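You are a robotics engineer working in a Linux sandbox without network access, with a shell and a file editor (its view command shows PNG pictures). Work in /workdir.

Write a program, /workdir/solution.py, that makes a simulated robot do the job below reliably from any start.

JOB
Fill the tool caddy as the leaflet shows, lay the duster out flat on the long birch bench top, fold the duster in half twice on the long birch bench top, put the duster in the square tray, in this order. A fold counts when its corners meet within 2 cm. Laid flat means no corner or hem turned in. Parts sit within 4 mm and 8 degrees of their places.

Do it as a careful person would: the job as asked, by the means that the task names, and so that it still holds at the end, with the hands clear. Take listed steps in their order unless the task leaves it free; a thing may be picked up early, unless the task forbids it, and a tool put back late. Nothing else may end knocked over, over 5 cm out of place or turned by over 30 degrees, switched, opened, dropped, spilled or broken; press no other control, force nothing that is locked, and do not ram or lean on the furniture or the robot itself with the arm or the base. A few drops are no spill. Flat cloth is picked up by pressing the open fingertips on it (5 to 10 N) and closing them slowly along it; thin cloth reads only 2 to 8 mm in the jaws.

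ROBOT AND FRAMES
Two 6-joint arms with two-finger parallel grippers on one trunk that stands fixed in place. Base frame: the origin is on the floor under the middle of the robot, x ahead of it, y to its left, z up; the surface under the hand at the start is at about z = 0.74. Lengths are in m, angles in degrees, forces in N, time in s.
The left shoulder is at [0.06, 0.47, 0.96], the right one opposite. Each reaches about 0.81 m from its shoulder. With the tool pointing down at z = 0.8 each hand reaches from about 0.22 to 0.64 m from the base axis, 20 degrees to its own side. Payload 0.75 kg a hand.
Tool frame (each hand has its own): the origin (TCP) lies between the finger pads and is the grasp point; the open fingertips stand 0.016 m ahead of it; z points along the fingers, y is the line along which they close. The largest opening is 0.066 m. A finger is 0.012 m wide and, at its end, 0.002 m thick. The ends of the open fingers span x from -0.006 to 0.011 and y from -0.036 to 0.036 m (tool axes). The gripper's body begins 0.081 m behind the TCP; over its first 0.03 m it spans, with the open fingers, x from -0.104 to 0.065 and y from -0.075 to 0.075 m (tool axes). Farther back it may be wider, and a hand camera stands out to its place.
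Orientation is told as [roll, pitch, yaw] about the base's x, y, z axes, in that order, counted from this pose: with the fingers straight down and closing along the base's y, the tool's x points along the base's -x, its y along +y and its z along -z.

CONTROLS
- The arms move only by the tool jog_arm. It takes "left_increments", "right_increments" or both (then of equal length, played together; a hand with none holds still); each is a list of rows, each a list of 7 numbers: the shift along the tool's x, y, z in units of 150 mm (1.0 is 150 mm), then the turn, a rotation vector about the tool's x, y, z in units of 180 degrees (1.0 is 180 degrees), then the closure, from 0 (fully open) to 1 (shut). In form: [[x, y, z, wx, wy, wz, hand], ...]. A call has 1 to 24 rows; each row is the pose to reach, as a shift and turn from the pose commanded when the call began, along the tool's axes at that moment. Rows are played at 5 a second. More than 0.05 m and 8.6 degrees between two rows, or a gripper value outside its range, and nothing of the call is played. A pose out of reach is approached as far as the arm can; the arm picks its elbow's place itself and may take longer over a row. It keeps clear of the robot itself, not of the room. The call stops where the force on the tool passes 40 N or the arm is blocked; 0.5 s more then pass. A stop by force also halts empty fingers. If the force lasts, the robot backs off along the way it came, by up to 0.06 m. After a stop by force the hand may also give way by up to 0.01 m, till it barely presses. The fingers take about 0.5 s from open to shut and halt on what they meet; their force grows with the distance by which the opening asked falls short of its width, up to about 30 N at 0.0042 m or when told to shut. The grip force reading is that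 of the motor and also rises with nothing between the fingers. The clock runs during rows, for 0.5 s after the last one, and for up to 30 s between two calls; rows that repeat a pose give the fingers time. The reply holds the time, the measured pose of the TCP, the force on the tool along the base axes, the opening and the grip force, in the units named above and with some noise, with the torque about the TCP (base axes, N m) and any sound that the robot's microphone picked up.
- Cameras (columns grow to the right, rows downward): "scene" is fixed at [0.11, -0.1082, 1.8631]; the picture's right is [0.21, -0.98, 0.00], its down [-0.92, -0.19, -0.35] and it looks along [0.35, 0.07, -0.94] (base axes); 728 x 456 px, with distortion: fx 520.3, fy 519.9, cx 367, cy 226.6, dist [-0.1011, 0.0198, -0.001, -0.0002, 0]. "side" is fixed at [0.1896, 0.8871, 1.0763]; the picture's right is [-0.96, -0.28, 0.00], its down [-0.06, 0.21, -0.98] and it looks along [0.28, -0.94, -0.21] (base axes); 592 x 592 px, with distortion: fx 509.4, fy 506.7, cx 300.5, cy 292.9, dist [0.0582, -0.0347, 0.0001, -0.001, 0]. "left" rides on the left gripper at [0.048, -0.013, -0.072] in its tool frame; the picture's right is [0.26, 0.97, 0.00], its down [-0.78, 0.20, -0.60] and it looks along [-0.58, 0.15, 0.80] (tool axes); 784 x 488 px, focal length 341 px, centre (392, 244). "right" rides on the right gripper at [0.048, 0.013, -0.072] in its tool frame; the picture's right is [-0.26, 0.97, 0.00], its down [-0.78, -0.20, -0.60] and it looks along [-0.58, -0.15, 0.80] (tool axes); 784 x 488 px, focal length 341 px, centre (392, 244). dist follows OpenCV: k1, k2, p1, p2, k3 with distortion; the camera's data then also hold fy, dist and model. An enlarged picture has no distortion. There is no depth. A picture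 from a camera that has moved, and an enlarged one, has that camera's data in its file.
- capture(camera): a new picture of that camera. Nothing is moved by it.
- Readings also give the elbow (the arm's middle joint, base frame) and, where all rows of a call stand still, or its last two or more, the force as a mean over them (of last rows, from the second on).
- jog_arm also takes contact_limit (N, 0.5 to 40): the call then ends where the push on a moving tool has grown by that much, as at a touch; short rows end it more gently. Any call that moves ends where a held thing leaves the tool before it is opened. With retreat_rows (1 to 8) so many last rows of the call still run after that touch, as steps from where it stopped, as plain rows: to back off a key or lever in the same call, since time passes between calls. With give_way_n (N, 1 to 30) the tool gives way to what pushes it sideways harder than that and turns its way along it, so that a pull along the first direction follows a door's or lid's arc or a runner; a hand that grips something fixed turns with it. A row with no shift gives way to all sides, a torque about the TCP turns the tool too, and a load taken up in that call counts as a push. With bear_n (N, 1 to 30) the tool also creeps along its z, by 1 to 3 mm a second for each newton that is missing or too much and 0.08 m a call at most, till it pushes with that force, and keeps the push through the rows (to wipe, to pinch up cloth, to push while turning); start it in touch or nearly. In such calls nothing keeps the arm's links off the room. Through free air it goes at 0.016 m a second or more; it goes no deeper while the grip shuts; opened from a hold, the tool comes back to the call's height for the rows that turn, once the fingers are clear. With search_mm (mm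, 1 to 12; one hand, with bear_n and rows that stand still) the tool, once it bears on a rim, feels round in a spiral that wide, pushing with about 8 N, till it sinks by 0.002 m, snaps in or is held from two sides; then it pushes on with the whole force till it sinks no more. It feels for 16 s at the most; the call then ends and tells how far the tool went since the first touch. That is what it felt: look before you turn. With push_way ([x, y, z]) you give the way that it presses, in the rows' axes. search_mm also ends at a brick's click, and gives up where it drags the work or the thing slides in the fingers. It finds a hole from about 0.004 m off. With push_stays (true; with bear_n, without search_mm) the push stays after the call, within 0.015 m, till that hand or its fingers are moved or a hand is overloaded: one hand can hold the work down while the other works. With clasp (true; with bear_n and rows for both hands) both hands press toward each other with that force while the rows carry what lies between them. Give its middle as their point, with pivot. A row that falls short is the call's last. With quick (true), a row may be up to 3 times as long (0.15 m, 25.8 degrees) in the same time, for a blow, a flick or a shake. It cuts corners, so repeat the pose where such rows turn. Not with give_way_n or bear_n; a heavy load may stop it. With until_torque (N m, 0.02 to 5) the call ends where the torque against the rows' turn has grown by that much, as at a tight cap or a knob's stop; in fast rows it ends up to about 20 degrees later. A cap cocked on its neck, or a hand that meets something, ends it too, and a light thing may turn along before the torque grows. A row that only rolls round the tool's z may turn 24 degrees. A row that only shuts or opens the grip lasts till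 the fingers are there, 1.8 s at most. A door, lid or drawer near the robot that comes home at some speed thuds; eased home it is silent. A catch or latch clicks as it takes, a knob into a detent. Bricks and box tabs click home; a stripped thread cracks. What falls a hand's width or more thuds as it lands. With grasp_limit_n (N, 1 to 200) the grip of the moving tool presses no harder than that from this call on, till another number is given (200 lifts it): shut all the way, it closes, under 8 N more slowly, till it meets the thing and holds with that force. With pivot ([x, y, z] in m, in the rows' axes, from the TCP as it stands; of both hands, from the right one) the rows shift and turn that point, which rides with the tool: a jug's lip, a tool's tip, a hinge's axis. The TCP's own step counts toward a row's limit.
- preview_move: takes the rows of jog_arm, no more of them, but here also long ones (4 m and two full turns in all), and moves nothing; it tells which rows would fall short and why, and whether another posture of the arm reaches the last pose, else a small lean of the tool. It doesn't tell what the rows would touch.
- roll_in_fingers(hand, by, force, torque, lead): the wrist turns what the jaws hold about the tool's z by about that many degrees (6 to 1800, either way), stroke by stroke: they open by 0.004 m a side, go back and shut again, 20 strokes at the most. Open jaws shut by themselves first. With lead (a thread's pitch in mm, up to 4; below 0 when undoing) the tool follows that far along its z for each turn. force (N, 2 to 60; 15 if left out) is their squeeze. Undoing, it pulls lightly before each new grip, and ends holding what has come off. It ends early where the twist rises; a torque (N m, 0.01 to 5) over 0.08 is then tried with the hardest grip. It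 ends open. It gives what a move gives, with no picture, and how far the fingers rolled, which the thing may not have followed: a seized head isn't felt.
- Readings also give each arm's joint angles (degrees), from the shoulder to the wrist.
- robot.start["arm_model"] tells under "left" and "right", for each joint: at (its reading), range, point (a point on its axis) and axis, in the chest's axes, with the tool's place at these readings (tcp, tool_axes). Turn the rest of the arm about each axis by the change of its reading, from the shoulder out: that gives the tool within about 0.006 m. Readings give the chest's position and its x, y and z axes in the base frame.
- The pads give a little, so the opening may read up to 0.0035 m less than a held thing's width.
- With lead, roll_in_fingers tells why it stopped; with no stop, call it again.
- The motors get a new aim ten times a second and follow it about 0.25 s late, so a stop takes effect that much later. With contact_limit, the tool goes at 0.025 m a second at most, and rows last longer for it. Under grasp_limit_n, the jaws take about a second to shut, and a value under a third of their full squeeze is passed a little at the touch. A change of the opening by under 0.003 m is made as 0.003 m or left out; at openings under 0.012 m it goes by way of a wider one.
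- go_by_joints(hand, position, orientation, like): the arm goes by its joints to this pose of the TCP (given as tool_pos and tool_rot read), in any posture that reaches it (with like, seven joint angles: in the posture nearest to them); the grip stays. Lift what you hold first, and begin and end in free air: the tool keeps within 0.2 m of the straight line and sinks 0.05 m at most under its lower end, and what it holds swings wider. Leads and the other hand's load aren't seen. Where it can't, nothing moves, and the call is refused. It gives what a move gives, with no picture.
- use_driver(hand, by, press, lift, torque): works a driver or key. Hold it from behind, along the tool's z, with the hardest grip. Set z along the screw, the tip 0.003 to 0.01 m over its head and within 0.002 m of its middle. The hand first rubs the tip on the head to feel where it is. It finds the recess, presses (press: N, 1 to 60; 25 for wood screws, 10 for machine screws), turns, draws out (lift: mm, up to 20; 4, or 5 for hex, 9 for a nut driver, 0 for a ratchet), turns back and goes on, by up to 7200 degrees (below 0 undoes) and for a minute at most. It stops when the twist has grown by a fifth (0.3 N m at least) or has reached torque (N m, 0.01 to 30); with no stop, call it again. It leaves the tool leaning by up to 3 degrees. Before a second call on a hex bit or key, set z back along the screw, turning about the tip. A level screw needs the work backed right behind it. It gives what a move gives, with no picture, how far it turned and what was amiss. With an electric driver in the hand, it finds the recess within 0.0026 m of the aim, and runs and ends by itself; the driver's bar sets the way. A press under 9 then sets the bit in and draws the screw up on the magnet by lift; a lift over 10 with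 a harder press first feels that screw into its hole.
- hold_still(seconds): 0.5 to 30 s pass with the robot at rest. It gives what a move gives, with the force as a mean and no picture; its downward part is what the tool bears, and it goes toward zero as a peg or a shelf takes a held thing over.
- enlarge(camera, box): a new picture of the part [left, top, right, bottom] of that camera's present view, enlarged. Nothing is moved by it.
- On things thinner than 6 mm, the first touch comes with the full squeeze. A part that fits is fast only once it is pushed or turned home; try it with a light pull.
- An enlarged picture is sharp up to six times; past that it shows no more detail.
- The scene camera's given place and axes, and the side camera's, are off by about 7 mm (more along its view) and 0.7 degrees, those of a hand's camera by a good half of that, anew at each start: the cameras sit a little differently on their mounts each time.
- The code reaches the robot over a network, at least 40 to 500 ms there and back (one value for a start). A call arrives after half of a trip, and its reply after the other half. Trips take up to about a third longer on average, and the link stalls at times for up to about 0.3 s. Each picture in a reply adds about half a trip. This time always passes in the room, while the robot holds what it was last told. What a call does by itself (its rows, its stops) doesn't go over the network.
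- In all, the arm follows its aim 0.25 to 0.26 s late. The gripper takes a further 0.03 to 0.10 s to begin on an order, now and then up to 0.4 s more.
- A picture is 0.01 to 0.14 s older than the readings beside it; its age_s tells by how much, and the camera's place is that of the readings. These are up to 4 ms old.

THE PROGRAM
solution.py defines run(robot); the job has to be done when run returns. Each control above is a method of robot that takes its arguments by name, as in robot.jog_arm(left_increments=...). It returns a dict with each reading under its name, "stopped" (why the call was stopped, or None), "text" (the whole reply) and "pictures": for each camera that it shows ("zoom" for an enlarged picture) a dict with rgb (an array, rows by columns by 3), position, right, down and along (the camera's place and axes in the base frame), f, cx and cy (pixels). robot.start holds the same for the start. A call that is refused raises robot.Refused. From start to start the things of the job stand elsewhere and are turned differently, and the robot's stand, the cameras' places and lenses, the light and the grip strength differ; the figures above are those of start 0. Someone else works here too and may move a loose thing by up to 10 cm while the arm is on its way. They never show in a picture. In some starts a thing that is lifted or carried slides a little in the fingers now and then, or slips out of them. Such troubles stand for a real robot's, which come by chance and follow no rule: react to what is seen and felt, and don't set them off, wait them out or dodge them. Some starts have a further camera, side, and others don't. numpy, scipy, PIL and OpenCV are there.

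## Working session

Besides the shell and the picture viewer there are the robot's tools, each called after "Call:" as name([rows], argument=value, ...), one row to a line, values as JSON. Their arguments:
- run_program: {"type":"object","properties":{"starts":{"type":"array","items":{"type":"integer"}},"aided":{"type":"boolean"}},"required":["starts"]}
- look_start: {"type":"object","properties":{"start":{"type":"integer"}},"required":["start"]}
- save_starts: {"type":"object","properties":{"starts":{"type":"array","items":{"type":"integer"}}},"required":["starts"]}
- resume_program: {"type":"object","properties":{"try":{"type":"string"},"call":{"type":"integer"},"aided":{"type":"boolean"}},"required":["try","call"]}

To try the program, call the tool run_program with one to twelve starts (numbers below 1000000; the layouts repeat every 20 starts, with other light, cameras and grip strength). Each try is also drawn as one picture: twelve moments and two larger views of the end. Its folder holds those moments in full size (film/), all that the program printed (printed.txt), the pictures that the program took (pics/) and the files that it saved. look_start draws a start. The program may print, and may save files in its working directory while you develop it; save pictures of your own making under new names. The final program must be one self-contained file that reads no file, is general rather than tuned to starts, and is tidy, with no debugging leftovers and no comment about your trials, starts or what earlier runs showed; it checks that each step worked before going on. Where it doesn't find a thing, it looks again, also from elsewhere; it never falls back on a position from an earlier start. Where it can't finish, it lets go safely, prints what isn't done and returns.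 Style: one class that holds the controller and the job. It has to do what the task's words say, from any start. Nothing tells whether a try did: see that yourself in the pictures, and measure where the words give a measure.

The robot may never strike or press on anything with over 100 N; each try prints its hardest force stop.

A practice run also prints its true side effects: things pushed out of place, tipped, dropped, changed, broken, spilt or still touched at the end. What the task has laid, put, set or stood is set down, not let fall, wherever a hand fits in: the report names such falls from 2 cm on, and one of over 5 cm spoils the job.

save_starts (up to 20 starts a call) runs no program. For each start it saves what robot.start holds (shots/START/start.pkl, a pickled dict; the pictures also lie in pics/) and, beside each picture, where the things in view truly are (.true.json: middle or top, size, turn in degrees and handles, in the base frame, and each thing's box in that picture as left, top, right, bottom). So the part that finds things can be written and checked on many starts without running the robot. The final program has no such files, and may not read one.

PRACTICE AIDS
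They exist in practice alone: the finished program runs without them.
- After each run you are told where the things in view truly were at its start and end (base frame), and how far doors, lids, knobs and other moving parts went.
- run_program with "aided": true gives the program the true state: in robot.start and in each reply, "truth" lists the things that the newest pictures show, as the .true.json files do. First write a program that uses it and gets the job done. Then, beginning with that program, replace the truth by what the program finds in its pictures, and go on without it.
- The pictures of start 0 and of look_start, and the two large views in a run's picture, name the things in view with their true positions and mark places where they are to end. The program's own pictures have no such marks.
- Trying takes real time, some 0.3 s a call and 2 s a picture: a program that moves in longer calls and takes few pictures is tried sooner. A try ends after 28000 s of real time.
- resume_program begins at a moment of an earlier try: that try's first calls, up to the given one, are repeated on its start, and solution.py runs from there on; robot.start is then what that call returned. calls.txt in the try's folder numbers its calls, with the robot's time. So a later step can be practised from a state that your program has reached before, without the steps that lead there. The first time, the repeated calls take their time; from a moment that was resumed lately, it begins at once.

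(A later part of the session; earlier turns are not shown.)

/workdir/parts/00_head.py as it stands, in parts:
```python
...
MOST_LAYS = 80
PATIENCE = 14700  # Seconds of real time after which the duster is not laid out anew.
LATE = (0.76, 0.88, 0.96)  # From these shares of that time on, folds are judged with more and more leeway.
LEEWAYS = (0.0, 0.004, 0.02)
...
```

Call:
run_program(starts=[404,405,406,407,408,409,410,411,412,413,414,415], aided=false)

```text
start 404: the program ran to its end; ended at 7998 s after 3480 calls; force stops 1, the hardest at 40 N; side effects: none; picture: runs/081_start404/film.png
truly, at the start (base frame, m): parts tube middle [0.405, 0.023, 0.783], turned -36.0 degrees; parts tube middle [0.351, 0.062, 0.783], turned 54.0 degrees; parts tube middle [0.3, 0.126, 0.783], turned -140.0 degrees; parts tube middle [0.406, 0.171, 0.783], turned -21.0 degrees; gear oil dropper middle [0.312, 0.194, 0.789], turned 117.0 degrees; round pin punch middle [0.38, 0.13, 0.791], turned -90.0 degrees; duster middle [0.465, -0.205, 0.756], its own corners [[0.542, -0.164, 0.741], [0.552, -0.248, 0.743], [0.378, -0.19, 0.741], [0.427, -0.111, 0.741]], 26% lying open; long birch bench top top [0.62, -0.16, 0.74], turned -90.0 degrees; square tray top [0.381, -0.457, 0.744], turned -95.0 degrees; caddy board middle [0.4, 0.13, 0.744], turned -90.0 degrees; tool caddy middle [0.485, 0.13, 0.766], turned -90.0 degrees; square tray middle [0.381, -0.457, 0.752], turned -95.0 degrees
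truly, at the end (base frame, m): parts tube middle [0.506, 0.19, 0.793], turned -52.0 degrees; parts tube middle [0.507, 0.134, 0.793], turned 68.0 degrees; parts tube middle [0.506, 0.078, 0.793], turned -96.0 degrees; parts tube middle [0.461, 0.19, 0.793], turned -66.0 degrees; gear oil dropper middle [0.461, 0.134, 0.799], turned 180.0 degrees; round pin punch middle [0.459, 0.078, 0.801], turned -60.0 degrees; duster middle [0.387, -0.468, 0.748], its own corners [[0.439, -0.416, 0.749], [0.466, -0.397, 0.745], [0.43, -0.387, 0.748], [0.414, -0.374, 0.748]], 28% lying open; long birch bench top top [0.62, -0.16, 0.74], turned -90.0 degrees; square tray top [0.379, -0.464, 0.744], turned -93.0 degrees; caddy board middle [0.398, 0.136, 0.744], turned -90.0 degrees
The caddy is filled, and the duster lies folded twice in the tray.
Not made sure of: that the folds' corners meet within 2 cm.

start 405: the program ran to its end; ended at 2193 s after 934 calls; force stops 0; side effects: none; picture: runs/081_start405/film.png
truly, at the start (base frame, m): parts tube middle [0.328, 0.06, 0.783], turned -164.0 degrees; parts tube middle [0.305, 0.149, 0.783], turned 73.0 degrees; parts tube middle [0.403, 0.177, 0.783], turned 77.0 degrees; parts tube middle [0.323, 0.103, 0.783], turned -95.0 degrees; gear oil dropper middle [0.295, 0.21, 0.789], turned -90.0 degrees; round pin punch middle [0.38, 0.13, 0.791], turned -90.0 degrees; duster middle [0.4, -0.104, 0.757], its own corners [[0.481, -0.07, 0.741], [0.482, -0.158, 0.746], [0.344, -0.078, 0.741], [0.351, -0.03, 0.747]], 25% lying open; long birch bench top top [0.62, -0.16, 0.74], turned -90.0 degrees; square tray top [0.387, -0.445, 0.744], turned -87.0 degrees; caddy board middle [0.4, 0.13, 0.744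], turned -90.0 degrees; tool caddy middle [0.485, 0.13, 0.766], turned -90.0 degrees
truly, at the end (base frame, m): parts tube middle [0.509, 0.186, 0.793], turned -133.0 degrees; parts tube middle [0.508, 0.13, 0.793], turned 73.0 degrees; parts tube middle [0.509, 0.075, 0.793], turned 92.0 degrees; parts tube middle [0.463, 0.186, 0.793], turned -64.0 degrees; gear oil dropper middle [0.462, 0.131, 0.799], turned 0.0 degrees; round pin punch middle [0.462, 0.074, 0.801], turned -60.0 degrees; duster middle [0.382, -0.448, 0.749], its own corners [[0.428, -0.363, 0.746], [0.433, -0.365, 0.746], [0.425, -0.36, 0.75], [0.423, -0.356, 0.75]], 26% lying open; long birch bench top top [0.62, -0.16, 0.74], turned -90.0 degrees; square tray top [0.388, -0.446, 0.744], turned -87.0 degrees; caddy board middle [0.4, 0.13, 0.744], turned -90.0 degrees
The caddy is filled, and the duster lies folded twice in the tray.

start 406: the program ran to its end; ended at 7277 s after 3135 calls; force stops 0; side effects: none; picture: runs/081_start406/film.png
truly, at the start (base frame, m): parts tube middle [0.314, 0.009, 0.783], turned -95.0 degrees; parts tube middle [0.426, -0.036, 0.753], turned 178.0 degrees; parts tube middle [0.378, 0.215, 0.783], turned -90.0 degrees; parts tube middle [0.367, 0.049, 0.783], turned -32.0 degrees; gear oil dropper middle [0.316, 0.17, 0.789], turned -140.0 degrees; round pin punch middle [0.38, 0.13, 0.791], turned -90.0 degrees; duster middle [0.41, -0.145, 0.757], its own corners [[0.466, -0.09, 0.741], [0.503, -0.16, 0.747], [0.332, -0.159, 0.741], [0.33, -0.105, 0.747]], 24% lying open; long birch bench top top [0.62, -0.16, 0.74], turned -90.0 degrees; square tray top [0.387, -0.447, 0.744], turned -95.0 degrees; caddy board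 middle [0.4, 0.13, 0.744], turned -90.0 degrees; tool caddy middle [0.485, 0.13, 0.766], turned -90.0 degrees; square tray middle [0.387, -0.447, 0.752], turned -95.0 degrees
truly, at the end (base frame, m): parts tube middle [0.509, 0.193, 0.793], turned -82.0 degrees; parts tube middle [0.508, 0.137, 0.793], turned 16.0 degrees; parts tube middle [0.506, 0.081, 0.793], turned -61.0 degrees; parts tube middle [0.463, 0.195, 0.793], turned -4.0 degrees; gear oil dropper middle [0.462, 0.138, 0.799], turned -91.0 degrees; round pin punch middle [0.46, 0.083, 0.801], turned -61.0 degrees; duster middle [0.397, -0.44, 0.749], its own corners [[0.462, -0.374, 0.747], [0.429, -0.369, 0.748], [0.43, -0.346, 0.753], [0.41, -0.382, 0.747]], 27% lying open; long birch bench top top [0.62, -0.16, 0.74], turned -90.0 degrees; square tray top [0.386, -0.454, 0.744], turned -95.0 degrees; caddy board middle [0.4, 0.141, 0.744], turned -91.0 degrees
The caddy is filled, and the duster lies folded twice in the tray.
Not made sure of: that the folds' corners meet within 2 cm.

start 407: the program ran to its end; ended at 8053 s after 3039 calls; force stops 0; side effects: none; picture: runs/081_start407/film.png
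truly, at the start (base frame, m): parts tube middle [0.443, 0.181, 0.783], turned -153.0 degrees; parts tube middle [0.352, 0.246, 0.783], turned -158.0 degrees; parts tube middle [0.395, 0.219, 0.783], turned -91.0 degrees; parts tube middle [0.331, 0.319, 0.783], turned -7.0 degrees; gear oil dropper middle [0.426, 0.307, 0.789], turned 170.0 degrees; round pin punch middle [0.43, 0.23, 0.791], turned -90.0 degrees; duster middle [0.395, -0.045, 0.755], its own corners [[0.454, 0.007, 0.741], [0.491, -0.063, 0.749], [0.304, -0.065, 0.741], [0.346, 0.037, 0.741]], 27% lying open; long birch bench top top [0.67, -0.06, 0.74], turned -90.0 degrees; square tray top [0.404, -0.341, 0.744], turned -84.0 degrees; caddy board middle [0.45, 0.23, 0.744], turned -90.0 degrees; tool caddy middle [0.535, 0.23, 0.766], turned -90.0 degrees; square tray middle [0.404, -0.341, 0.752], turned -84.0 degrees
truly, at the end (base frame, m): parts tube middle [0.557, 0.288, 0.793], turned -143.0 degrees; parts tube middle [0.557, 0.232, 0.793], turned -162.0 degrees; parts tube middle [0.556, 0.176, 0.793], turned -111.0 degrees; parts tube middle [0.512, 0.289, 0.793], turned 6.0 degrees; gear oil dropper middle [0.51, 0.234, 0.799], turned 179.0 degrees; round pin punch middle [0.509, 0.177, 0.801], turned -78.0 degrees; duster middle [0.407, -0.051, 0.751], its own corners [[0.482, -0.206, 0.751], [0.385, -0.014, 0.741], [0.333, 0.05, 0.741], [0.548, -0.089, 0.758]], 44% lying open; long birch bench top top [0.67, -0.06, 0.74], turned -90.0 degrees; square tray top [0.638, -0.235, 0.744], turned -74.0 degrees
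Stopped: the duster did not come out flat. Not done: lay the duster flat, fold it once, fold it again, put it in the tray.

start 408: the program ran to its end; ended at 1953 s after 809 calls; force stops 0; side effects: none; picture: runs/081_start408/film.png
truly, at the start (base frame, m): parts tube middle [0.401, -0.006, 0.783], turned 45.0 degrees; parts tube middle [0.343, -0.087, 0.753], turned 0.0 degrees; parts tube middle [0.346, 0.003, 0.783], turned -117.0 degrees; parts tube middle [0.382, 0.097, 0.783], turned 54.0 degrees; gear oil dropper middle [0.375, 0.147, 0.789], turned 102.0 degrees; round pin punch middle [0.43, 0.08, 0.791], turned -90.0 degrees; duster middle [0.524, -0.227, 0.756], its own corners [[0.589, -0.19, 0.741], [0.619, -0.264, 0.745], [0.446, -0.213, 0.741], [0.498, -0.139, 0.741]], 25% lying open; long birch bench top top [0.67, -0.21, 0.74], turned -90.0 degrees; square tray top [0.413, -0.492, 0.744], turned -94.0 degrees; caddy board middle [0.45, 0.08, 0.744], turned -90.0 degrees; tool caddy middle [0.535, 0.08, 0.766], turned -90.0 degrees
truly, at the end (base frame, m): parts tube middle [0.558, 0.137, 0.793], turned 60.0 degrees; parts tube middle [0.558, 0.081, 0.793], turned -81.0 degrees; parts tube middle [0.559, 0.024, 0.793], turned -147.0 degrees; parts tube middle [0.513, 0.136, 0.793], turned 84.0 degrees; gear oil dropper middle [0.511, 0.079, 0.799], turned -180.0 degrees; round pin punch middle [0.512, 0.025, 0.801], turned -30.0 degrees; duster middle [0.403, -0.498, 0.749], its own corners [[0.456, -0.421, 0.749], [0.451, -0.415, 0.756], [0.457, -0.417, 0.758], [0.461, -0.423, 0.745]], 26% lying open; long birch bench top top [0.67, -0.21, 0.74], turned -90.0 degrees; square tray top [0.413, -0.492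, 0.744], turned -94.0 degrees
The caddy is filled, and the duster lies folded twice in the tray.

start 409: the program ran to its end; ended at 6968 s after 2848 calls; force stops 0; side effects: none; picture: runs/081_start409/film.png
truly, at the start (base frame, m): parts tube middle [0.403, 0.04, 0.783], turned 117.0 degrees; parts tube middle [0.352, -0.028, 0.783], turned 76.0 degrees; parts tube middle [0.428, 0.165, 0.783], turned -90.0 degrees; parts tube middle [0.362, 0.103, 0.783], turned -80.0 degrees; gear oil dropper middle [0.345, 0.16, 0.789], turned -90.0 degrees; round pin punch middle [0.43, 0.08, 0.791], turned -90.0 degrees; duster middle [0.467, -0.222, 0.756], its own corners [[0.545, -0.196, 0.741], [0.555, -0.277, 0.752], [0.388, -0.206, 0.741], [0.409, -0.164, 0.742]], 24% lying open; long birch bench top top [0.67, -0.21, 0.74], turned -90.0 degrees; square tray top [0.421, -0.509, 0.744], turned -84.0 degrees; caddy board middle [0.45, 0.08, 0.744], turned -90.0 degrees; tool caddy middle [0.535, 0.08, 0.766], turned -90.0 degrees
truly, at the end (base frame, m): parts tube middle [0.558, 0.136, 0.793], turned 57.0 degrees; parts tube middle [0.557, 0.08, 0.793], turned 90.0 degrees; parts tube middle [0.557, 0.025, 0.793], turned -45.0 degrees; parts tube middle [0.512, 0.137, 0.793], turned -64.0 degrees; gear oil dropper middle [0.512, 0.081, 0.799], turned -90.0 degrees; round pin punch middle [0.511, 0.024, 0.801], turned -90.0 degrees; duster middle [0.426, -0.515, 0.748], its own corners [[0.464, -0.422, 0.745], [0.473, -0.444, 0.755], [0.469, -0.423, 0.749], [0.472, -0.425, 0.749]], 25% lying open; long birch bench top top [0.67, -0.21, 0.74], turned -90.0 degrees; square tray top [0.422, -0.509, 0.744], turned -84.0 degrees
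The caddy is filled, and the duster lies folded twice in the tray.
Not made sure of: that the folds' corners meet within 2 cm.

start 410: the program ran to its end; ended at 2979 s after 1383 calls; force stops 2, the hardest at 40 N; side effects: none; picture: runs/081_start410/film.png
truly, at the start (base frame, m): parts tube middle [0.302, 0.053, 0.783], turned -60.0 degrees; parts tube middle [0.343, 0.169, 0.783], turned -16.0 degrees; parts tube middle [0.378, 0.215, 0.783], turned -90.0 degrees; parts tube middle [0.332, 0.115, 0.783], turned 150.0 degrees; gear oil dropper middle [0.408, 0.071, 0.789], turned -87.0 degrees; round pin punch middle [0.38, 0.13, 0.791], turned -90.0 degrees; duster middle [0.464, -0.131, 0.757], its own corners [[0.542, -0.101, 0.741], [0.552, -0.184, 0.753], [0.368, -0.106, 0.742], [0.437, -0.038, 0.741]], 25% lying open; long birch bench top top [0.62, -0.16, 0.74], turned -90.0 degrees; square tray top [0.379, -0.459, 0.744], turned -85.0 degrees; caddy board middle [0.4, 0.13, 0.744], turned -90.0 degrees; tool caddy middle [0.485, 0.13, 0.766], turned -90.0 degrees; square tray middle [0.379, -0.459, 0.752], turned -85.0 degrees
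truly, at the end (base frame, m): parts tube middle [0.507, 0.187, 0.793], turned -60.0 degrees; parts tube middle [0.509, 0.13, 0.793], turned -1.0 degrees; parts tube middle [0.509, 0.074, 0.793], turned -60.0 degrees; parts tube middle [0.462, 0.187, 0.793], turned 150.0 degrees; gear oil dropper middle [0.463, 0.13, 0.799], turned -90.0 degrees; round pin punch middle [0.463, 0.075, 0.801], turned -59.0 degrees; duster middle [0.389, -0.472, 0.749], its own corners [[0.441, -0.394, 0.759], [0.444, -0.393, 0.749], [0.431, -0.386, 0.746], [0.443, -0.394, 0.757]], 25% lying open; long birch bench top top [0.62, -0.16, 0.74], turned -90.0 degrees; square tray top [0.38, -0.458, 0.744], turned -85.0 degrees; caddy board middle [0.4, 0.13, 0.744], turned -90.0 degrees
The caddy is filled, and the duster lies folded twice in the tray.

start 411: the program ran to its end; ended at 4411 s after 1926 calls; force stops 1, the hardest at 40 N; side effects: none; picture: runs/081_start411/film.png
truly, at the start (base frame, m): parts tube middle [0.348, 0.016, 0.783], turned -157.0 degrees; parts tube middle [0.345, -0.04, 0.783], turned -42.0 degrees; parts tube middle [0.412, 0.039, 0.783], turned -115.0 degrees; parts tube middle [0.396, 0.119, 0.783], turned 161.0 degrees; gear oil dropper middle [0.342, 0.121, 0.789], turned -170.0 degrees; round pin punch middle [0.43, 0.08, 0.791], turned -90.0 degrees; duster middle [0.506, -0.161, 0.757], its own corners [[0.592, -0.12, 0.742], [0.601, -0.201, 0.748], [0.452, -0.119, 0.741], [0.499, -0.068, 0.741]], 24% lying open; long birch bench top top [0.67, -0.21, 0.74], turned -90.0 degrees; square tray top [0.42, -0.495, 0.744], turned -81.0 degrees; caddy board middle [0.45, 0.08, 0.744], turned -90.0 degrees; tool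 caddy middle [0.535, 0.08, 0.766], turned -90.0 degrees
truly, at the end (base frame, m): parts tube middle [0.557, 0.139, 0.793], turned -143.0 degrees; parts tube middle [0.555, 0.082, 0.793], turned 1.0 degrees; parts tube middle [0.552, 0.026, 0.793], turned -178.0 degrees; parts tube middle [0.511, 0.139, 0.793], turned 159.0 degrees; gear oil dropper middle [0.509, 0.084, 0.799], turned -92.0 degrees; round pin punch middle [0.506, 0.028, 0.801], turned -92.0 degrees; duster middle [0.408, -0.502, 0.75], its own corners [[0.455, -0.419, 0.745], [0.453, -0.421, 0.746], [0.444, -0.409, 0.756], [0.451, -0.417, 0.757]], 25% lying open; long birch bench top top [0.67, -0.21, 0.74], turned -90.0 degrees; square tray top [0.42, -0.495, 0.744], turned -81.0 degrees
The caddy is filled, and the duster lies folded twice in the tray.

start 412: the program ran to its end; ended at 4206 s after 1606 calls; force stops 1, the hardest at 40 N; side effects: none; picture: runs/081_start412/film.png
truly, at the start (base frame, m): parts tube middle [0.384, 0.014, 0.783], turned 81.0 degrees; parts tube middle [0.297, 0.017, 0.783], turned -141.0 degrees; parts tube middle [0.35, 0.18, 0.783], turned 149.0 degrees; parts tube middle [0.33, 0.123, 0.783], turned 171.0 degrees; gear oil dropper middle [0.298, 0.187, 0.789], turned 136.0 degrees; round pin punch middle [0.38, 0.13, 0.791], turned -90.0 degrees; duster middle [0.438, -0.137, 0.756], its own corners [[0.518, -0.096, 0.741], [0.529, -0.178, 0.742], [0.359, -0.121, 0.741], [0.365, -0.094, 0.748]], 26% lying open; long birch bench top top [0.62, -0.16, 0.74], turned -90.0 degrees; square tray top [0.386, -0.472, 0.744], turned -90.0 degrees; caddy board middle [0.4, 0.13, 0.744], turned -90.0 degrees; tool caddy middle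 [0.485, 0.13, 0.766], turned -90.0 degrees; square tray middle [0.386, -0.472, 0.752], turned -90.0 degrees
truly, at the end (base frame, m): parts tube middle [0.508, 0.186, 0.793], turned 95.0 degrees; parts tube middle [0.508, 0.129, 0.793], turned -95.0 degrees; parts tube middle [0.509, 0.073, 0.793], turned 134.0 degrees; parts tube middle [0.463, 0.185, 0.793], turned 171.0 degrees; gear oil dropper middle [0.463, 0.13, 0.799], turned -179.0 degrees; round pin punch middle [0.463, 0.073, 0.801], turned -60.0 degrees; duster middle [0.371, -0.461, 0.748], its own corners [[0.419, -0.375, 0.757], [0.414, -0.373, 0.751], [0.413, -0.373, 0.751], [0.413, -0.373, 0.745]], 26% lying open; long birch bench top top [0.62, -0.16, 0.74], turned -90.0 degrees; square tray top [0.386, -0.472, 0.744], turned -90.0 degrees; caddy board middle [0.4, 0.13, 0.744], turned -90.0 degrees
The caddy is filled, and the duster lies folded twice in the tray.

start 413: the program ran to its end; ended at 2003 s after 837 calls; force stops 0; side effects: none; picture: runs/081_start413/film.png
truly, at the start (base frame, m): parts tube middle [0.44, 0.104, 0.783], turned -70.0 degrees; parts tube middle [0.365, 0.061, 0.783], turned -9.0 degrees; parts tube middle [0.455, 0.221, 0.783], turned 105.0 degrees; parts tube middle [0.365, 0.106, 0.783], turned 90.0 degrees; gear oil dropper middle [0.34, 0.234, 0.789], turned 2.0 degrees; round pin punch middle [0.43, 0.18, 0.791], turned -90.0 degrees; duster middle [0.424, -0.133, 0.758], its own corners [[0.506, -0.075, 0.741], [0.517, -0.161, 0.748], [0.333, -0.16, 0.743], [0.399, -0.049, 0.741]], 27% lying open; long birch bench top top [0.67, -0.11, 0.74], turned -90.0 degrees; square tray top [0.425, -0.406, 0.744], turned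 -85.0 degrees; tool caddy middle [0.535, 0.18, 0.766], turned -90.0 degrees; caddy board middle [0.45, 0.18, 0.744], turned -90.0 degrees; square tray middle [0.425, -0.406, 0.752], turned -85.0 degrees
truly, at the end (base frame, m): parts tube middle [0.557, 0.236, 0.793], turned -71.0 degrees; parts tube middle [0.558, 0.18, 0.793], turned 36.0 degrees; parts tube middle [0.557, 0.124, 0.793], turned 150.0 degrees; parts tube middle [0.511, 0.236, 0.793], turned 104.0 degrees; gear oil dropper middle [0.512, 0.18, 0.799], turned -1.0 degrees; round pin punch middle [0.512, 0.125, 0.801], turned -61.0 degrees; duster middle [0.426, -0.402, 0.749], its own corners [[0.461, -0.314, 0.754], [0.464, -0.31, 0.754], [0.463, -0.311, 0.748], [0.455, -0.313, 0.745]], 25% lying open; long birch bench top top [0.67, -0.11, 0.74], turned -90.0 degrees; square tray top [0.423, -0.409, 0.744], turned -86.0 degrees
The caddy is filled, and the duster lies folded twice in the tray.

start 414: the program ran to its end; ended at 5105 s after 2163 calls; force stops 0; side effects: none; picture: runs/081_start414/film.png
truly, at the start (base frame, m): parts tube middle [0.368, 0.063, 0.783], turned 85.0 degrees; parts tube middle [0.289, 0.106, 0.783], turned 83.0 degrees; parts tube middle [0.347, 0.23, 0.783], turned 162.0 degrees; parts tube middle [0.283, 0.186, 0.783], turned -70.0 degrees; gear oil dropper middle [0.295, 0.26, 0.789], turned -90.0 degrees; round pin punch middle [0.38, 0.18, 0.791], turned -90.0 degrees; duster middle [0.436, -0.062, 0.757], its own corners [[0.527, -0.023, 0.743], [0.533, -0.096, 0.762], [0.347, -0.064, 0.742], [0.462, 0.016, 0.752]], 26% lying open; long birch bench top top [0.62, -0.11, 0.74], turned -90.0 degrees; square tray top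 [0.371, -0.391, 0.744], turned -90.0 degrees; caddy board middle [0.4, 0.18, 0.744], turned -90.0 degrees; tool caddy middle [0.485, 0.18, 0.766], turned -90.0 degrees; square tray middle [0.371, -0.391, 0.752], turned -90.0 degrees
truly, at the end (base frame, m): parts tube middle [0.508, 0.236, 0.793], turned 100.0 degrees; parts tube middle [0.508, 0.18, 0.793], turned 82.0 degrees; parts tube middle [0.509, 0.125, 0.793], turned 147.0 degrees; parts tube middle [0.463, 0.236, 0.793], turned -24.0 degrees; gear oil dropper middle [0.463, 0.18, 0.799], turned -89.0 degrees; round pin punch middle [0.463, 0.124, 0.801], turned -60.0 degrees; duster middle [0.365, -0.392, 0.748], its own corners [[0.412, -0.31, 0.758], [0.408, -0.304, 0.745], [0.404, -0.3, 0.748], [0.406, -0.304, 0.76]], 26% lying open; long birch bench top top [0.62, -0.11, 0.74], turned -90.0 degrees; square tray top [0.373, -0.395, 0.744], turned -92.0 degrees; caddy board middle [0.4, 0.18, 0.744], turned -90.0 degrees; square tray middle [0.373, -0.395, 0.752], turned -92.0 degrees
The caddy is filled, and the duster lies folded twice in the tray.

start 415: the program ran to its end; ended at 8185 s after 3452 calls; force stops 0; side effects: none; picture: runs/081_start415/film.png
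truly, at the start (base frame, m): parts tube middle [0.342, 0.026, 0.783], turned 41.0 degrees; parts tube middle [0.408, 0.056, 0.783], turned 52.0 degrees; parts tube middle [0.397, 0.187, 0.783], turned 45.0 degrees; parts tube middle [0.336, 0.124, 0.783], turned -142.0 degrees; gear oil dropper middle [0.306, 0.189, 0.789], turned 144.0 degrees; round pin punch middle [0.38, 0.13, 0.791], turned -90.0 degrees; duster middle [0.373, -0.152, 0.756], its own corners [[0.437, -0.13, 0.741], [0.472, -0.191, 0.754], [0.26, -0.169, 0.741], [0.294, -0.119, 0.746]], 25% lying open; long birch bench top top [0.62, -0.16, 0.74], turned -90.0 degrees; square tray top [0.384, -0.467, 0.744], turned -90.0 degrees; tool caddy middle [0.485, 0.13, 0.766], turned -90.0 degrees; caddy board middle [0.4, 0.13, 0.744], turned -90.0 degrees
truly, at the end (base frame, m): parts tube middle [0.508, 0.186, 0.793], turned 54.0 degrees; parts tube middle [0.508, 0.13, 0.793], turned 37.0 degrees; parts tube middle [0.508, 0.074, 0.793], turned 45.0 degrees; parts tube middle [0.461, 0.186, 0.793], turned -143.0 degrees; gear oil dropper middle [0.462, 0.13, 0.799], turned -180.0 degrees; round pin punch middle [0.462, 0.074, 0.801], turned -60.0 degrees; duster middle [0.379, -0.474, 0.748], its own corners [[0.448, -0.405, 0.754], [0.425, -0.393, 0.745], [0.424, -0.392, 0.754], [0.398, -0.415, 0.751]], 27% lying open; long birch bench top top [0.62, -0.16, 0.74], turned -90.0 degrees; square tray top [0.384, -0.468, 0.744], turned -90.0 degrees; caddy board middle [0.4, 0.131, 0.744], turned -90.0 degrees
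The caddy is filled, and the duster lies folded twice in the tray.
Not made sure of: that the folds' corners meet within 2 cm.
```

```bash
cd /workdir; python - <<'EOF'
import numpy as np
C={404:[[0.439,-0.416,0.749],[0.466,-0.397,0.745],[0.43,-0.387,0.748],[0.414,-0.374,0.748]],
405:[[0.428,-0.363,0.746],[0.433,-0.365,0.746],[0.425,-0.36,0.75],[0.423,-0.356,0.75]],
406:[[0.462,-0.374,0.747],[0.429,-0.369,0.748],[0.43,-0.346,0.753],[0.41,-0.382,0.747]],
408:[[0.456,-0.421,0.749],[0.451,-0.415,0.756],[0.457,-0.417,0.758],[0.461,-0.423,0.745]],
409:[[0.464,-0.422,0.745],[0.473,-0.444,0.755],[0.469,-0.423,0.749],[0.472,-0.425,0.749]],
410:[[0.441,-0.394,0.759],[0.444,-0.393,0.749],[0.431,-0.386,0.746],[0.443,-0.394,0.757]],
411:[[0.455,-0.419,0.745],[0.453,-0.421,0.746],[0.444,-0.409,0.756],[0.451,-0.417,0.757]],
412:[[0.419,-0.375,0.757],[0.414,-0.373,0.751],[0.413,-0.373,0.751],[0.413,-0.373,0.745]],
413:[[0.461,-0.314,0.754],[0.464,-0.31,0.754],[0.463,-0.311,0.748],[0.455,-0.313,0.745]],
414:[[0.412,-0.31,0.758],[0.408,-0.304,0.745],[0.404,-0.3,0.748],[0.406,-0.304,0.76]],
415:[[0.448,-0.405,0.754],[0.425,-0.393,0.745],[0.424,-0.392,0.754],[0.398,-0.415,0.751]]}
for k,c in C.items():
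    c=np.array(c); d=c[:,None]-c; print(k,round(np.linalg.norm(d,axis=-1).max()*1000,1),round(np.linalg.norm(d[...,:2],axis=-1).max()*1000,1))
P={404:[[0.506,0.19],[0.507,0.134],[0.506,0.078],[0.461,0.19],[0.461,0.134],[0.459,0.078]],405:[[0.509,0.186],[0.508,0.13],[0.509,0.075],[0.463,0.186],[0.462,0.131],[0.462,0.074]],
406:[[0.509,0.193],[0.508,0.137],[0.506,0.081],[0.463,0.195],[0.462,0.138],[0.46,0.083]],407:[[0.557,0.288],[0.557,0.232],[0.556,0.176],[0.512,0.289],[0.51,0.234],[0.509,0.177]],
408:[[0.558,0.137],[0.558,0.081],[0.559,0.024],[0.513,0.136],[0.511,0.079],[0.512,0.025]],409:[[0.558,0.136],[0.557,0.08],[0.557,0.025],[0.512,0.137],[0.512,0.081],[0.511,0.024]],
410:[[0.507,0.187],[0.509,0.13],[0.509,0.074],[0.462,0.187],[0.463,0.13],[0.463,0.075]],411:[[0.557,0.139],[0.555,0.082],[0.552,0.026],[0.511,0.139],[0.509,0.084],[0.506,0.028]],
412:[[0.508,0.186],[0.508,0.129],[0.509,0.073],[0.463,0.185],[0.463,0.13],[0.463,0.073]],413:[[0.557,0.236],[0.558,0.18],[0.557,0.124],[0.511,0.236],[0.512,0.18],[0.512,0.125]],
414:[[0.508,0.236],[0.508,0.18],[0.509,0.125],[0.463,0.236],[0.463,0.18],[0.463,0.124]],415:[[0.508,0.186],[0.508,0.13],[0.508,0.074],[0.461,0.186],[0.462,0.13],[0.462,0.074]]}
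H=np.array([[x,y] for x in(.023,-.023) for y in(.056,0,-.056)])
for k,p in P.items():
    p=np.array(p); q=p-p.mean(0); a=np.arctan2((H[:,0]*q[:,1]-H[:,1]*q[:,0]).sum(),(H*q).sum()); R=np.array([[np.cos(a),-np.sin(a)],[np.sin(a),np.cos(a)]])
    print(k,'caddy',p.mean(0).round(3),round(np.degrees(a),1),'worst mm',round(np.linalg.norm(q-H@R.T,axis=1).max()*1000,1))
EOF
```

```text
404 56.9 56.9
405 14.0 13.5
406 52.6 52.6
408 16.9 12.8
409 25.8 23.8
410 18.2 14.8
411 18.5 15.0
412 13.6 6.3
413 13.1 9.5
414 16.2 12.8
415 51.1 51.0
404 caddy [0.483 0.134] -0.4 worst mm 0.9
405 caddy [0.486 0.13 ] -0.2 worst mm 1.0
406 caddy [0.485 0.138] -1.6 worst mm 0.6
407 caddy [0.534 0.233] -1.2 worst mm 1.0
408 caddy [0.535 0.08 ] 0.2 worst mm 1.7
409 caddy [0.535 0.08 ] -0.5 worst mm 0.7
410 caddy [0.486 0.13 ] 0.5 worst mm 1.0
411 caddy [0.532 0.083] -2.4 worst mm 1.0
412 caddy [0.486 0.129] 0.2 worst mm 0.8
413 caddy [0.535 0.18 ] 0.1 worst mm 1.0
414 caddy [0.486 0.18 ] 0.3 worst mm 0.7
415 caddy [0.485 0.13 ] 0.2 worst mm 0.6
```

View /workdir/runs/081_start407/film.png

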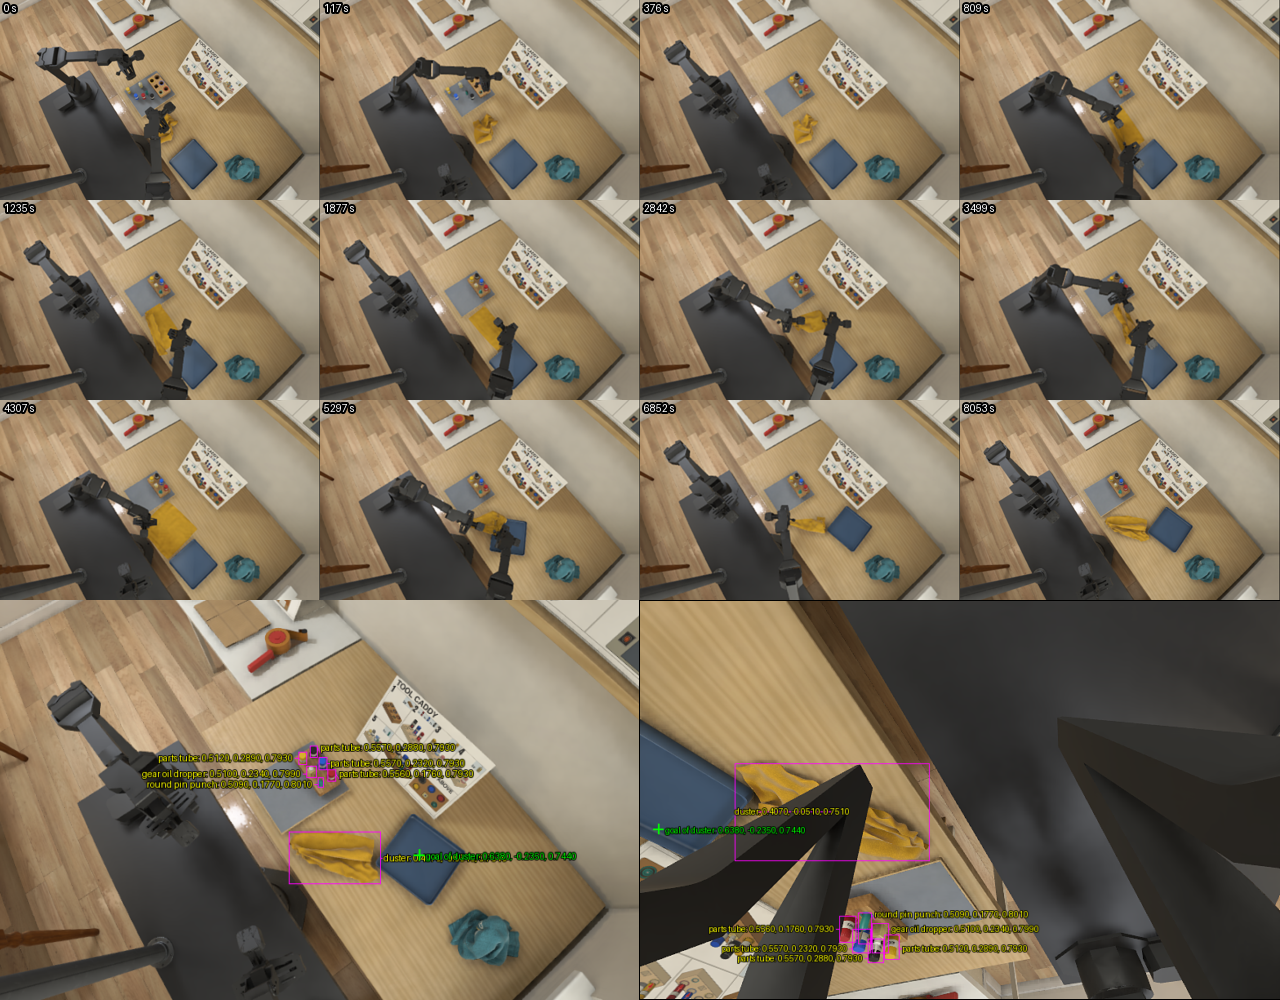

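```bash
cd /workdir; head -5 runs/081_start407/calls.txt | cut -c1-200; for s in 404 405 406 407 408 409 410 411 412 413 414 415; do echo $s $(grep -ci "left the tool" runs/081_start$s/calls.txt) $(grep -i "force\|block" runs/081_start$s/calls.txt | grep -vi "grasp_limit" | head -2 | cut -c1-140); done; ls runs/081_start407/pics | sort -n | sed -n '1,3p;$p'; ls runs/081_start407/pics | wc -l; ls runs/081_start405/film; awk 'NR%150==0' runs/081_start407/calls.txt | cut -c1-60
python - <<'EOF'
import cv2,numpy as np,glob,os
ims=[]
for s in range(404,416):
    im=cv2.imread(f'/workdir/runs/081_start{s}/film.png')[600:,:640]
    im=cv2.resize(im[40:,150:],None,fx=.9,fy=.9); cv2.putText(im,str(s),(5,25),0,.9,(0,0,255),2); ims.append(im)
cv2.imwrite('/workdir/v/ends.png',np.vstack([np.hstack(ims[i:i+4]) for i in(0,4,8)]))
EOF
```

```text
1 4.2 s jog_arm
2 4.5 s enlarge
3 5.2 s enlarge
4 5.8 s enlarge
5 9.9 s jog_arm
404 0
405 0
406 0
407 0
408 0
409 0
410 0
411 0
412 0
413 0
414 0
415 0
000_left.json
000_left.png
000_right.json
3133_zoom.png
1190
00_0s.png
01_52s.png
02_113s.png
03_203s.png
04_318s.png
05_493s.png
06_732s.png
07_910s.png
08_1130s.png
09_1467s.png
10_1803s.png
11_2193s.png
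150 263.3 s jog_arm
300 583.1 s jog_arm
450 990.1 s jog_arm
600 1358.9 s jog_arm
750 1754.4 s enlarge
900 2184.0 s jog_arm
1050 2591.0 s jog_arm
1200 3024.8 s jog_arm
1350 3466.5 s jog_arm
1500 3891.6 s jog_arm
1650 4295.0 s jog_arm
1800 4716.0 s jog_arm
1950 5132.3 s jog_arm
2100 5543.8 s jog_arm
2250 5912.5 s jog_arm
2400 6289.7 s jog_arm
2550 6666.0 s jog_arm
2700 7069.1 s jog_arm
2850 7491.6 s jog_arm
3000 7940.7 s jog_arm
```

View /workdir/v/ends.png

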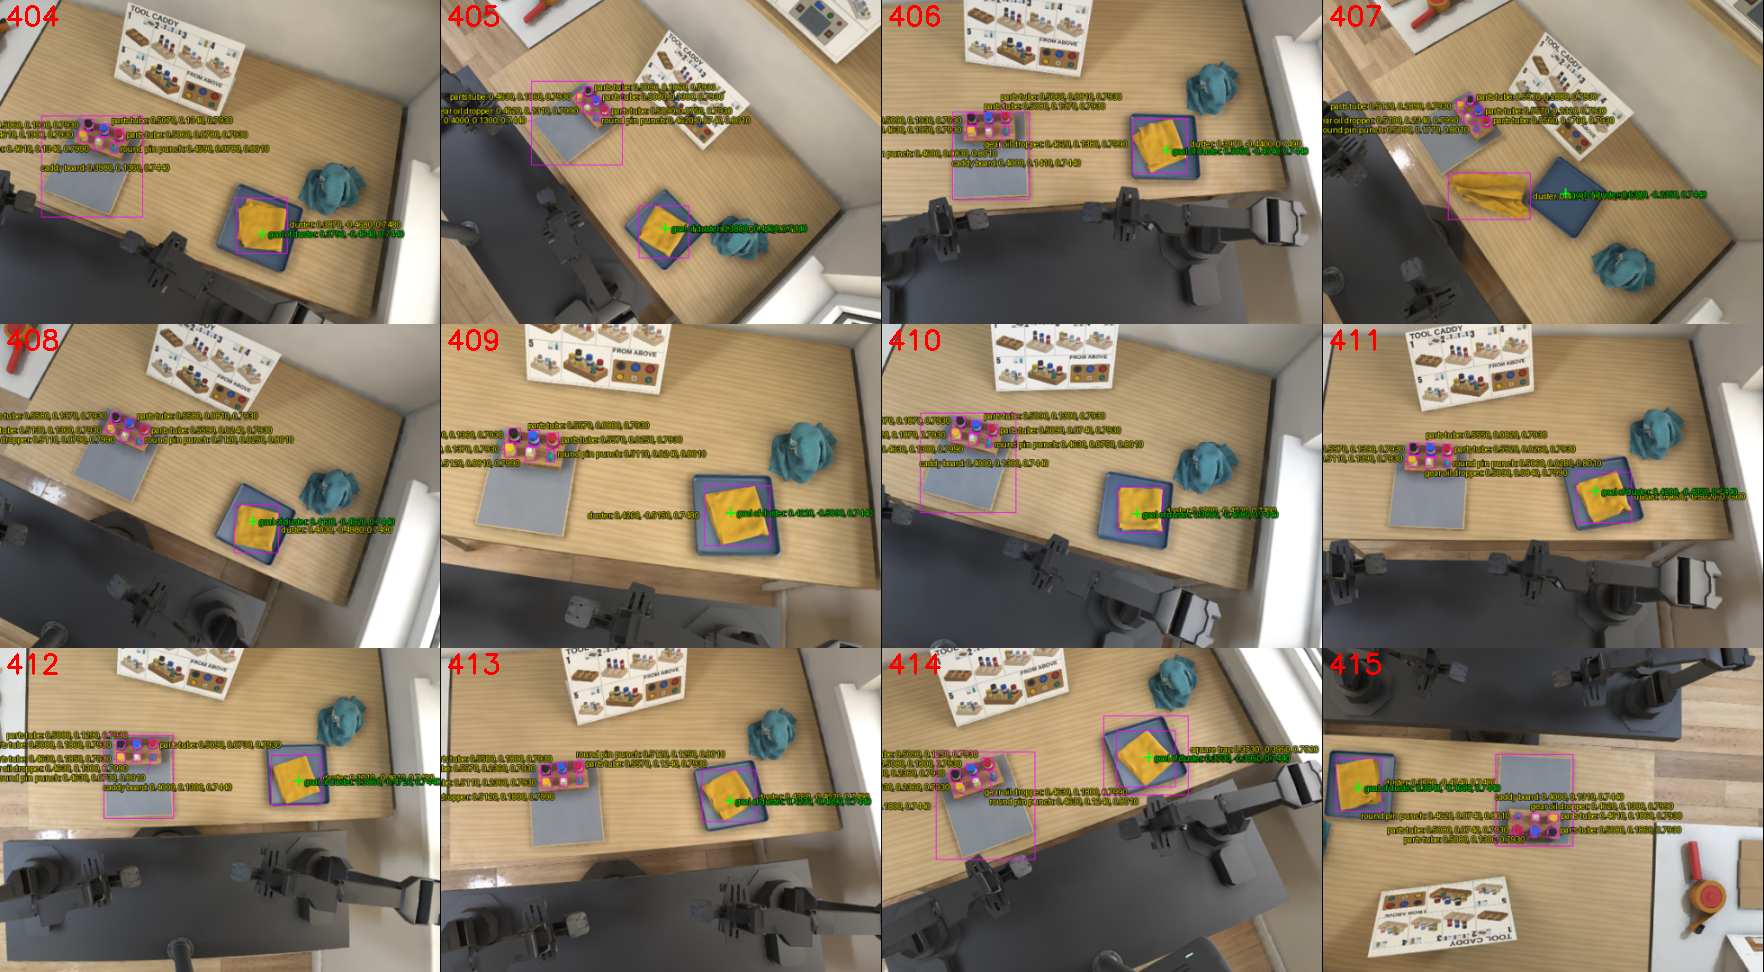

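```bash
cd /workdir; python - <<'EOF'
import cv2,numpy as np,glob,os
fs=sorted(glob.glob('runs/081_start407/pics/*.png'),key=lambda f:int(os.path.basename(f).split('_')[0]))
fs=[f for f in fs if 1760<=int(os.path.basename(f).split('_')[0])<=2110]
print(len(fs)); fs=fs[:70]
ims=[]
for f in fs:
    im=cv2.resize(cv2.imread(f),(180,130),interpolation=cv2.INTER_AREA); cv2.putText(im,os.path.basename(f).split('_')[0],(2,12),0,.45,(0,0,255),1); ims.append(im)
while len(ims)%10: ims.append(np.zeros_like(ims[0]))
cv2.imwrite('v/a.png',np.vstack([np.hstack(ims[i:i+10]) for i in range(0,len(ims),10)]))
EOF
```

```text
48
```

View /workdir/v/a.png

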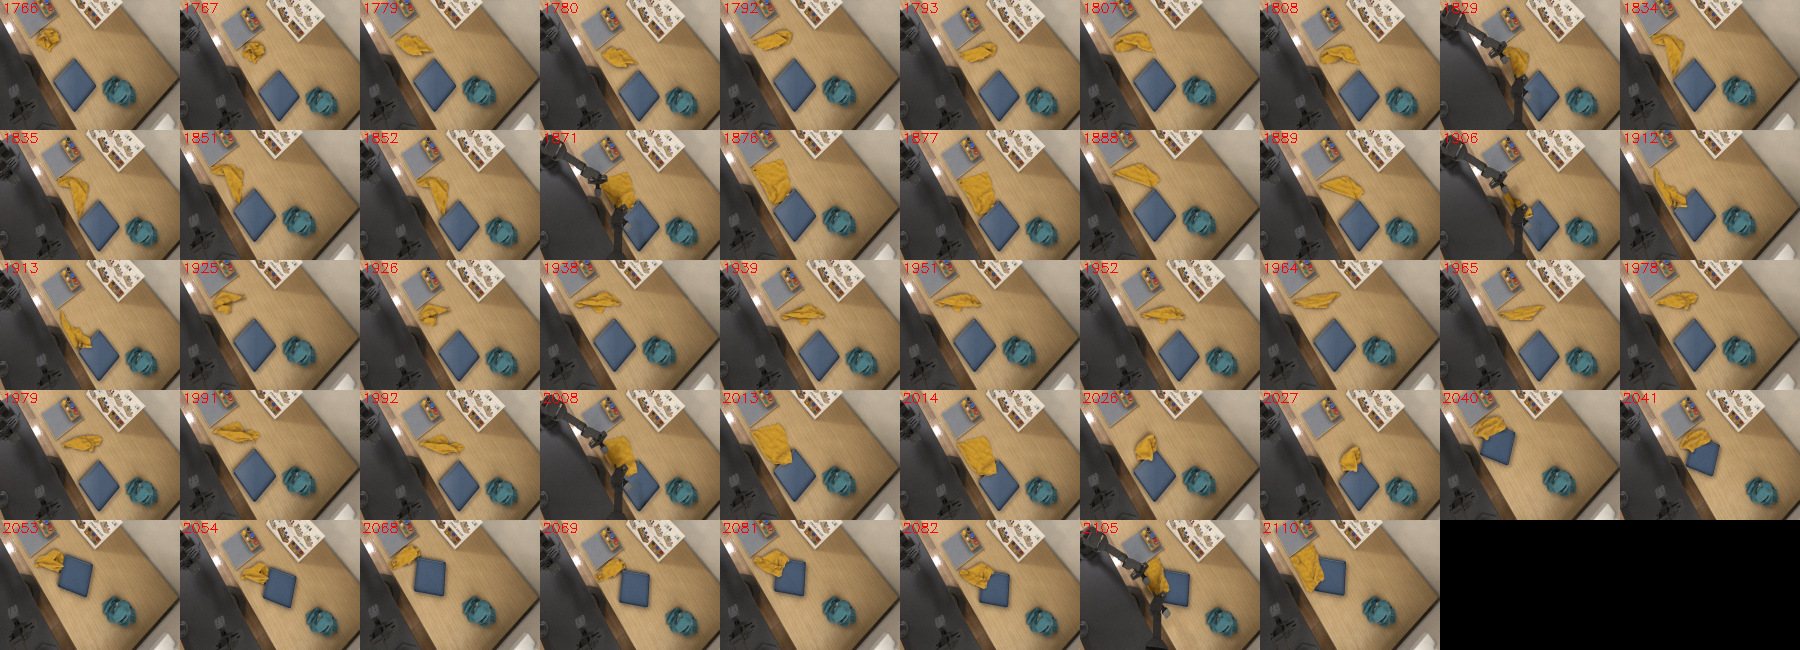

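```bash
cd /workdir; sed -i 's/^PATIENCE = 14700/PATIENCE = 24500/; s/^LATE = (0.76, 0.88, 0.96)/LATE = (0.85, 0.93, 0.975)/' parts/00_head.py; python build.py final; diff dev/solution_081.py solution.py; cd /tmp/m && timeout 100 python -W ignore /workdir/t57.py | tail -2; cmp /workdir/dev/final.py /workdir/solution.py && echo same
```

```text
1977 lines 1934 final; 0 over 120
81,82c81,82
< PATIENCE = 14700  # Seconds of real time after which the duster is not laid out anew.
< LATE = (0.76, 0.88, 0.96)  # From these shares of that time on, folds are judged with more and more leeway.
---
> PATIENCE = 24500  # Seconds of real time after which the duster is not laid out anew.
> LATE = (0.85, 0.93, 0.975)  # From these shares of that time on, folds are judged with more and more leeway.
shake right
2 0.9344444444444446 True 0.0 1.6891664388228435e-05
same
```

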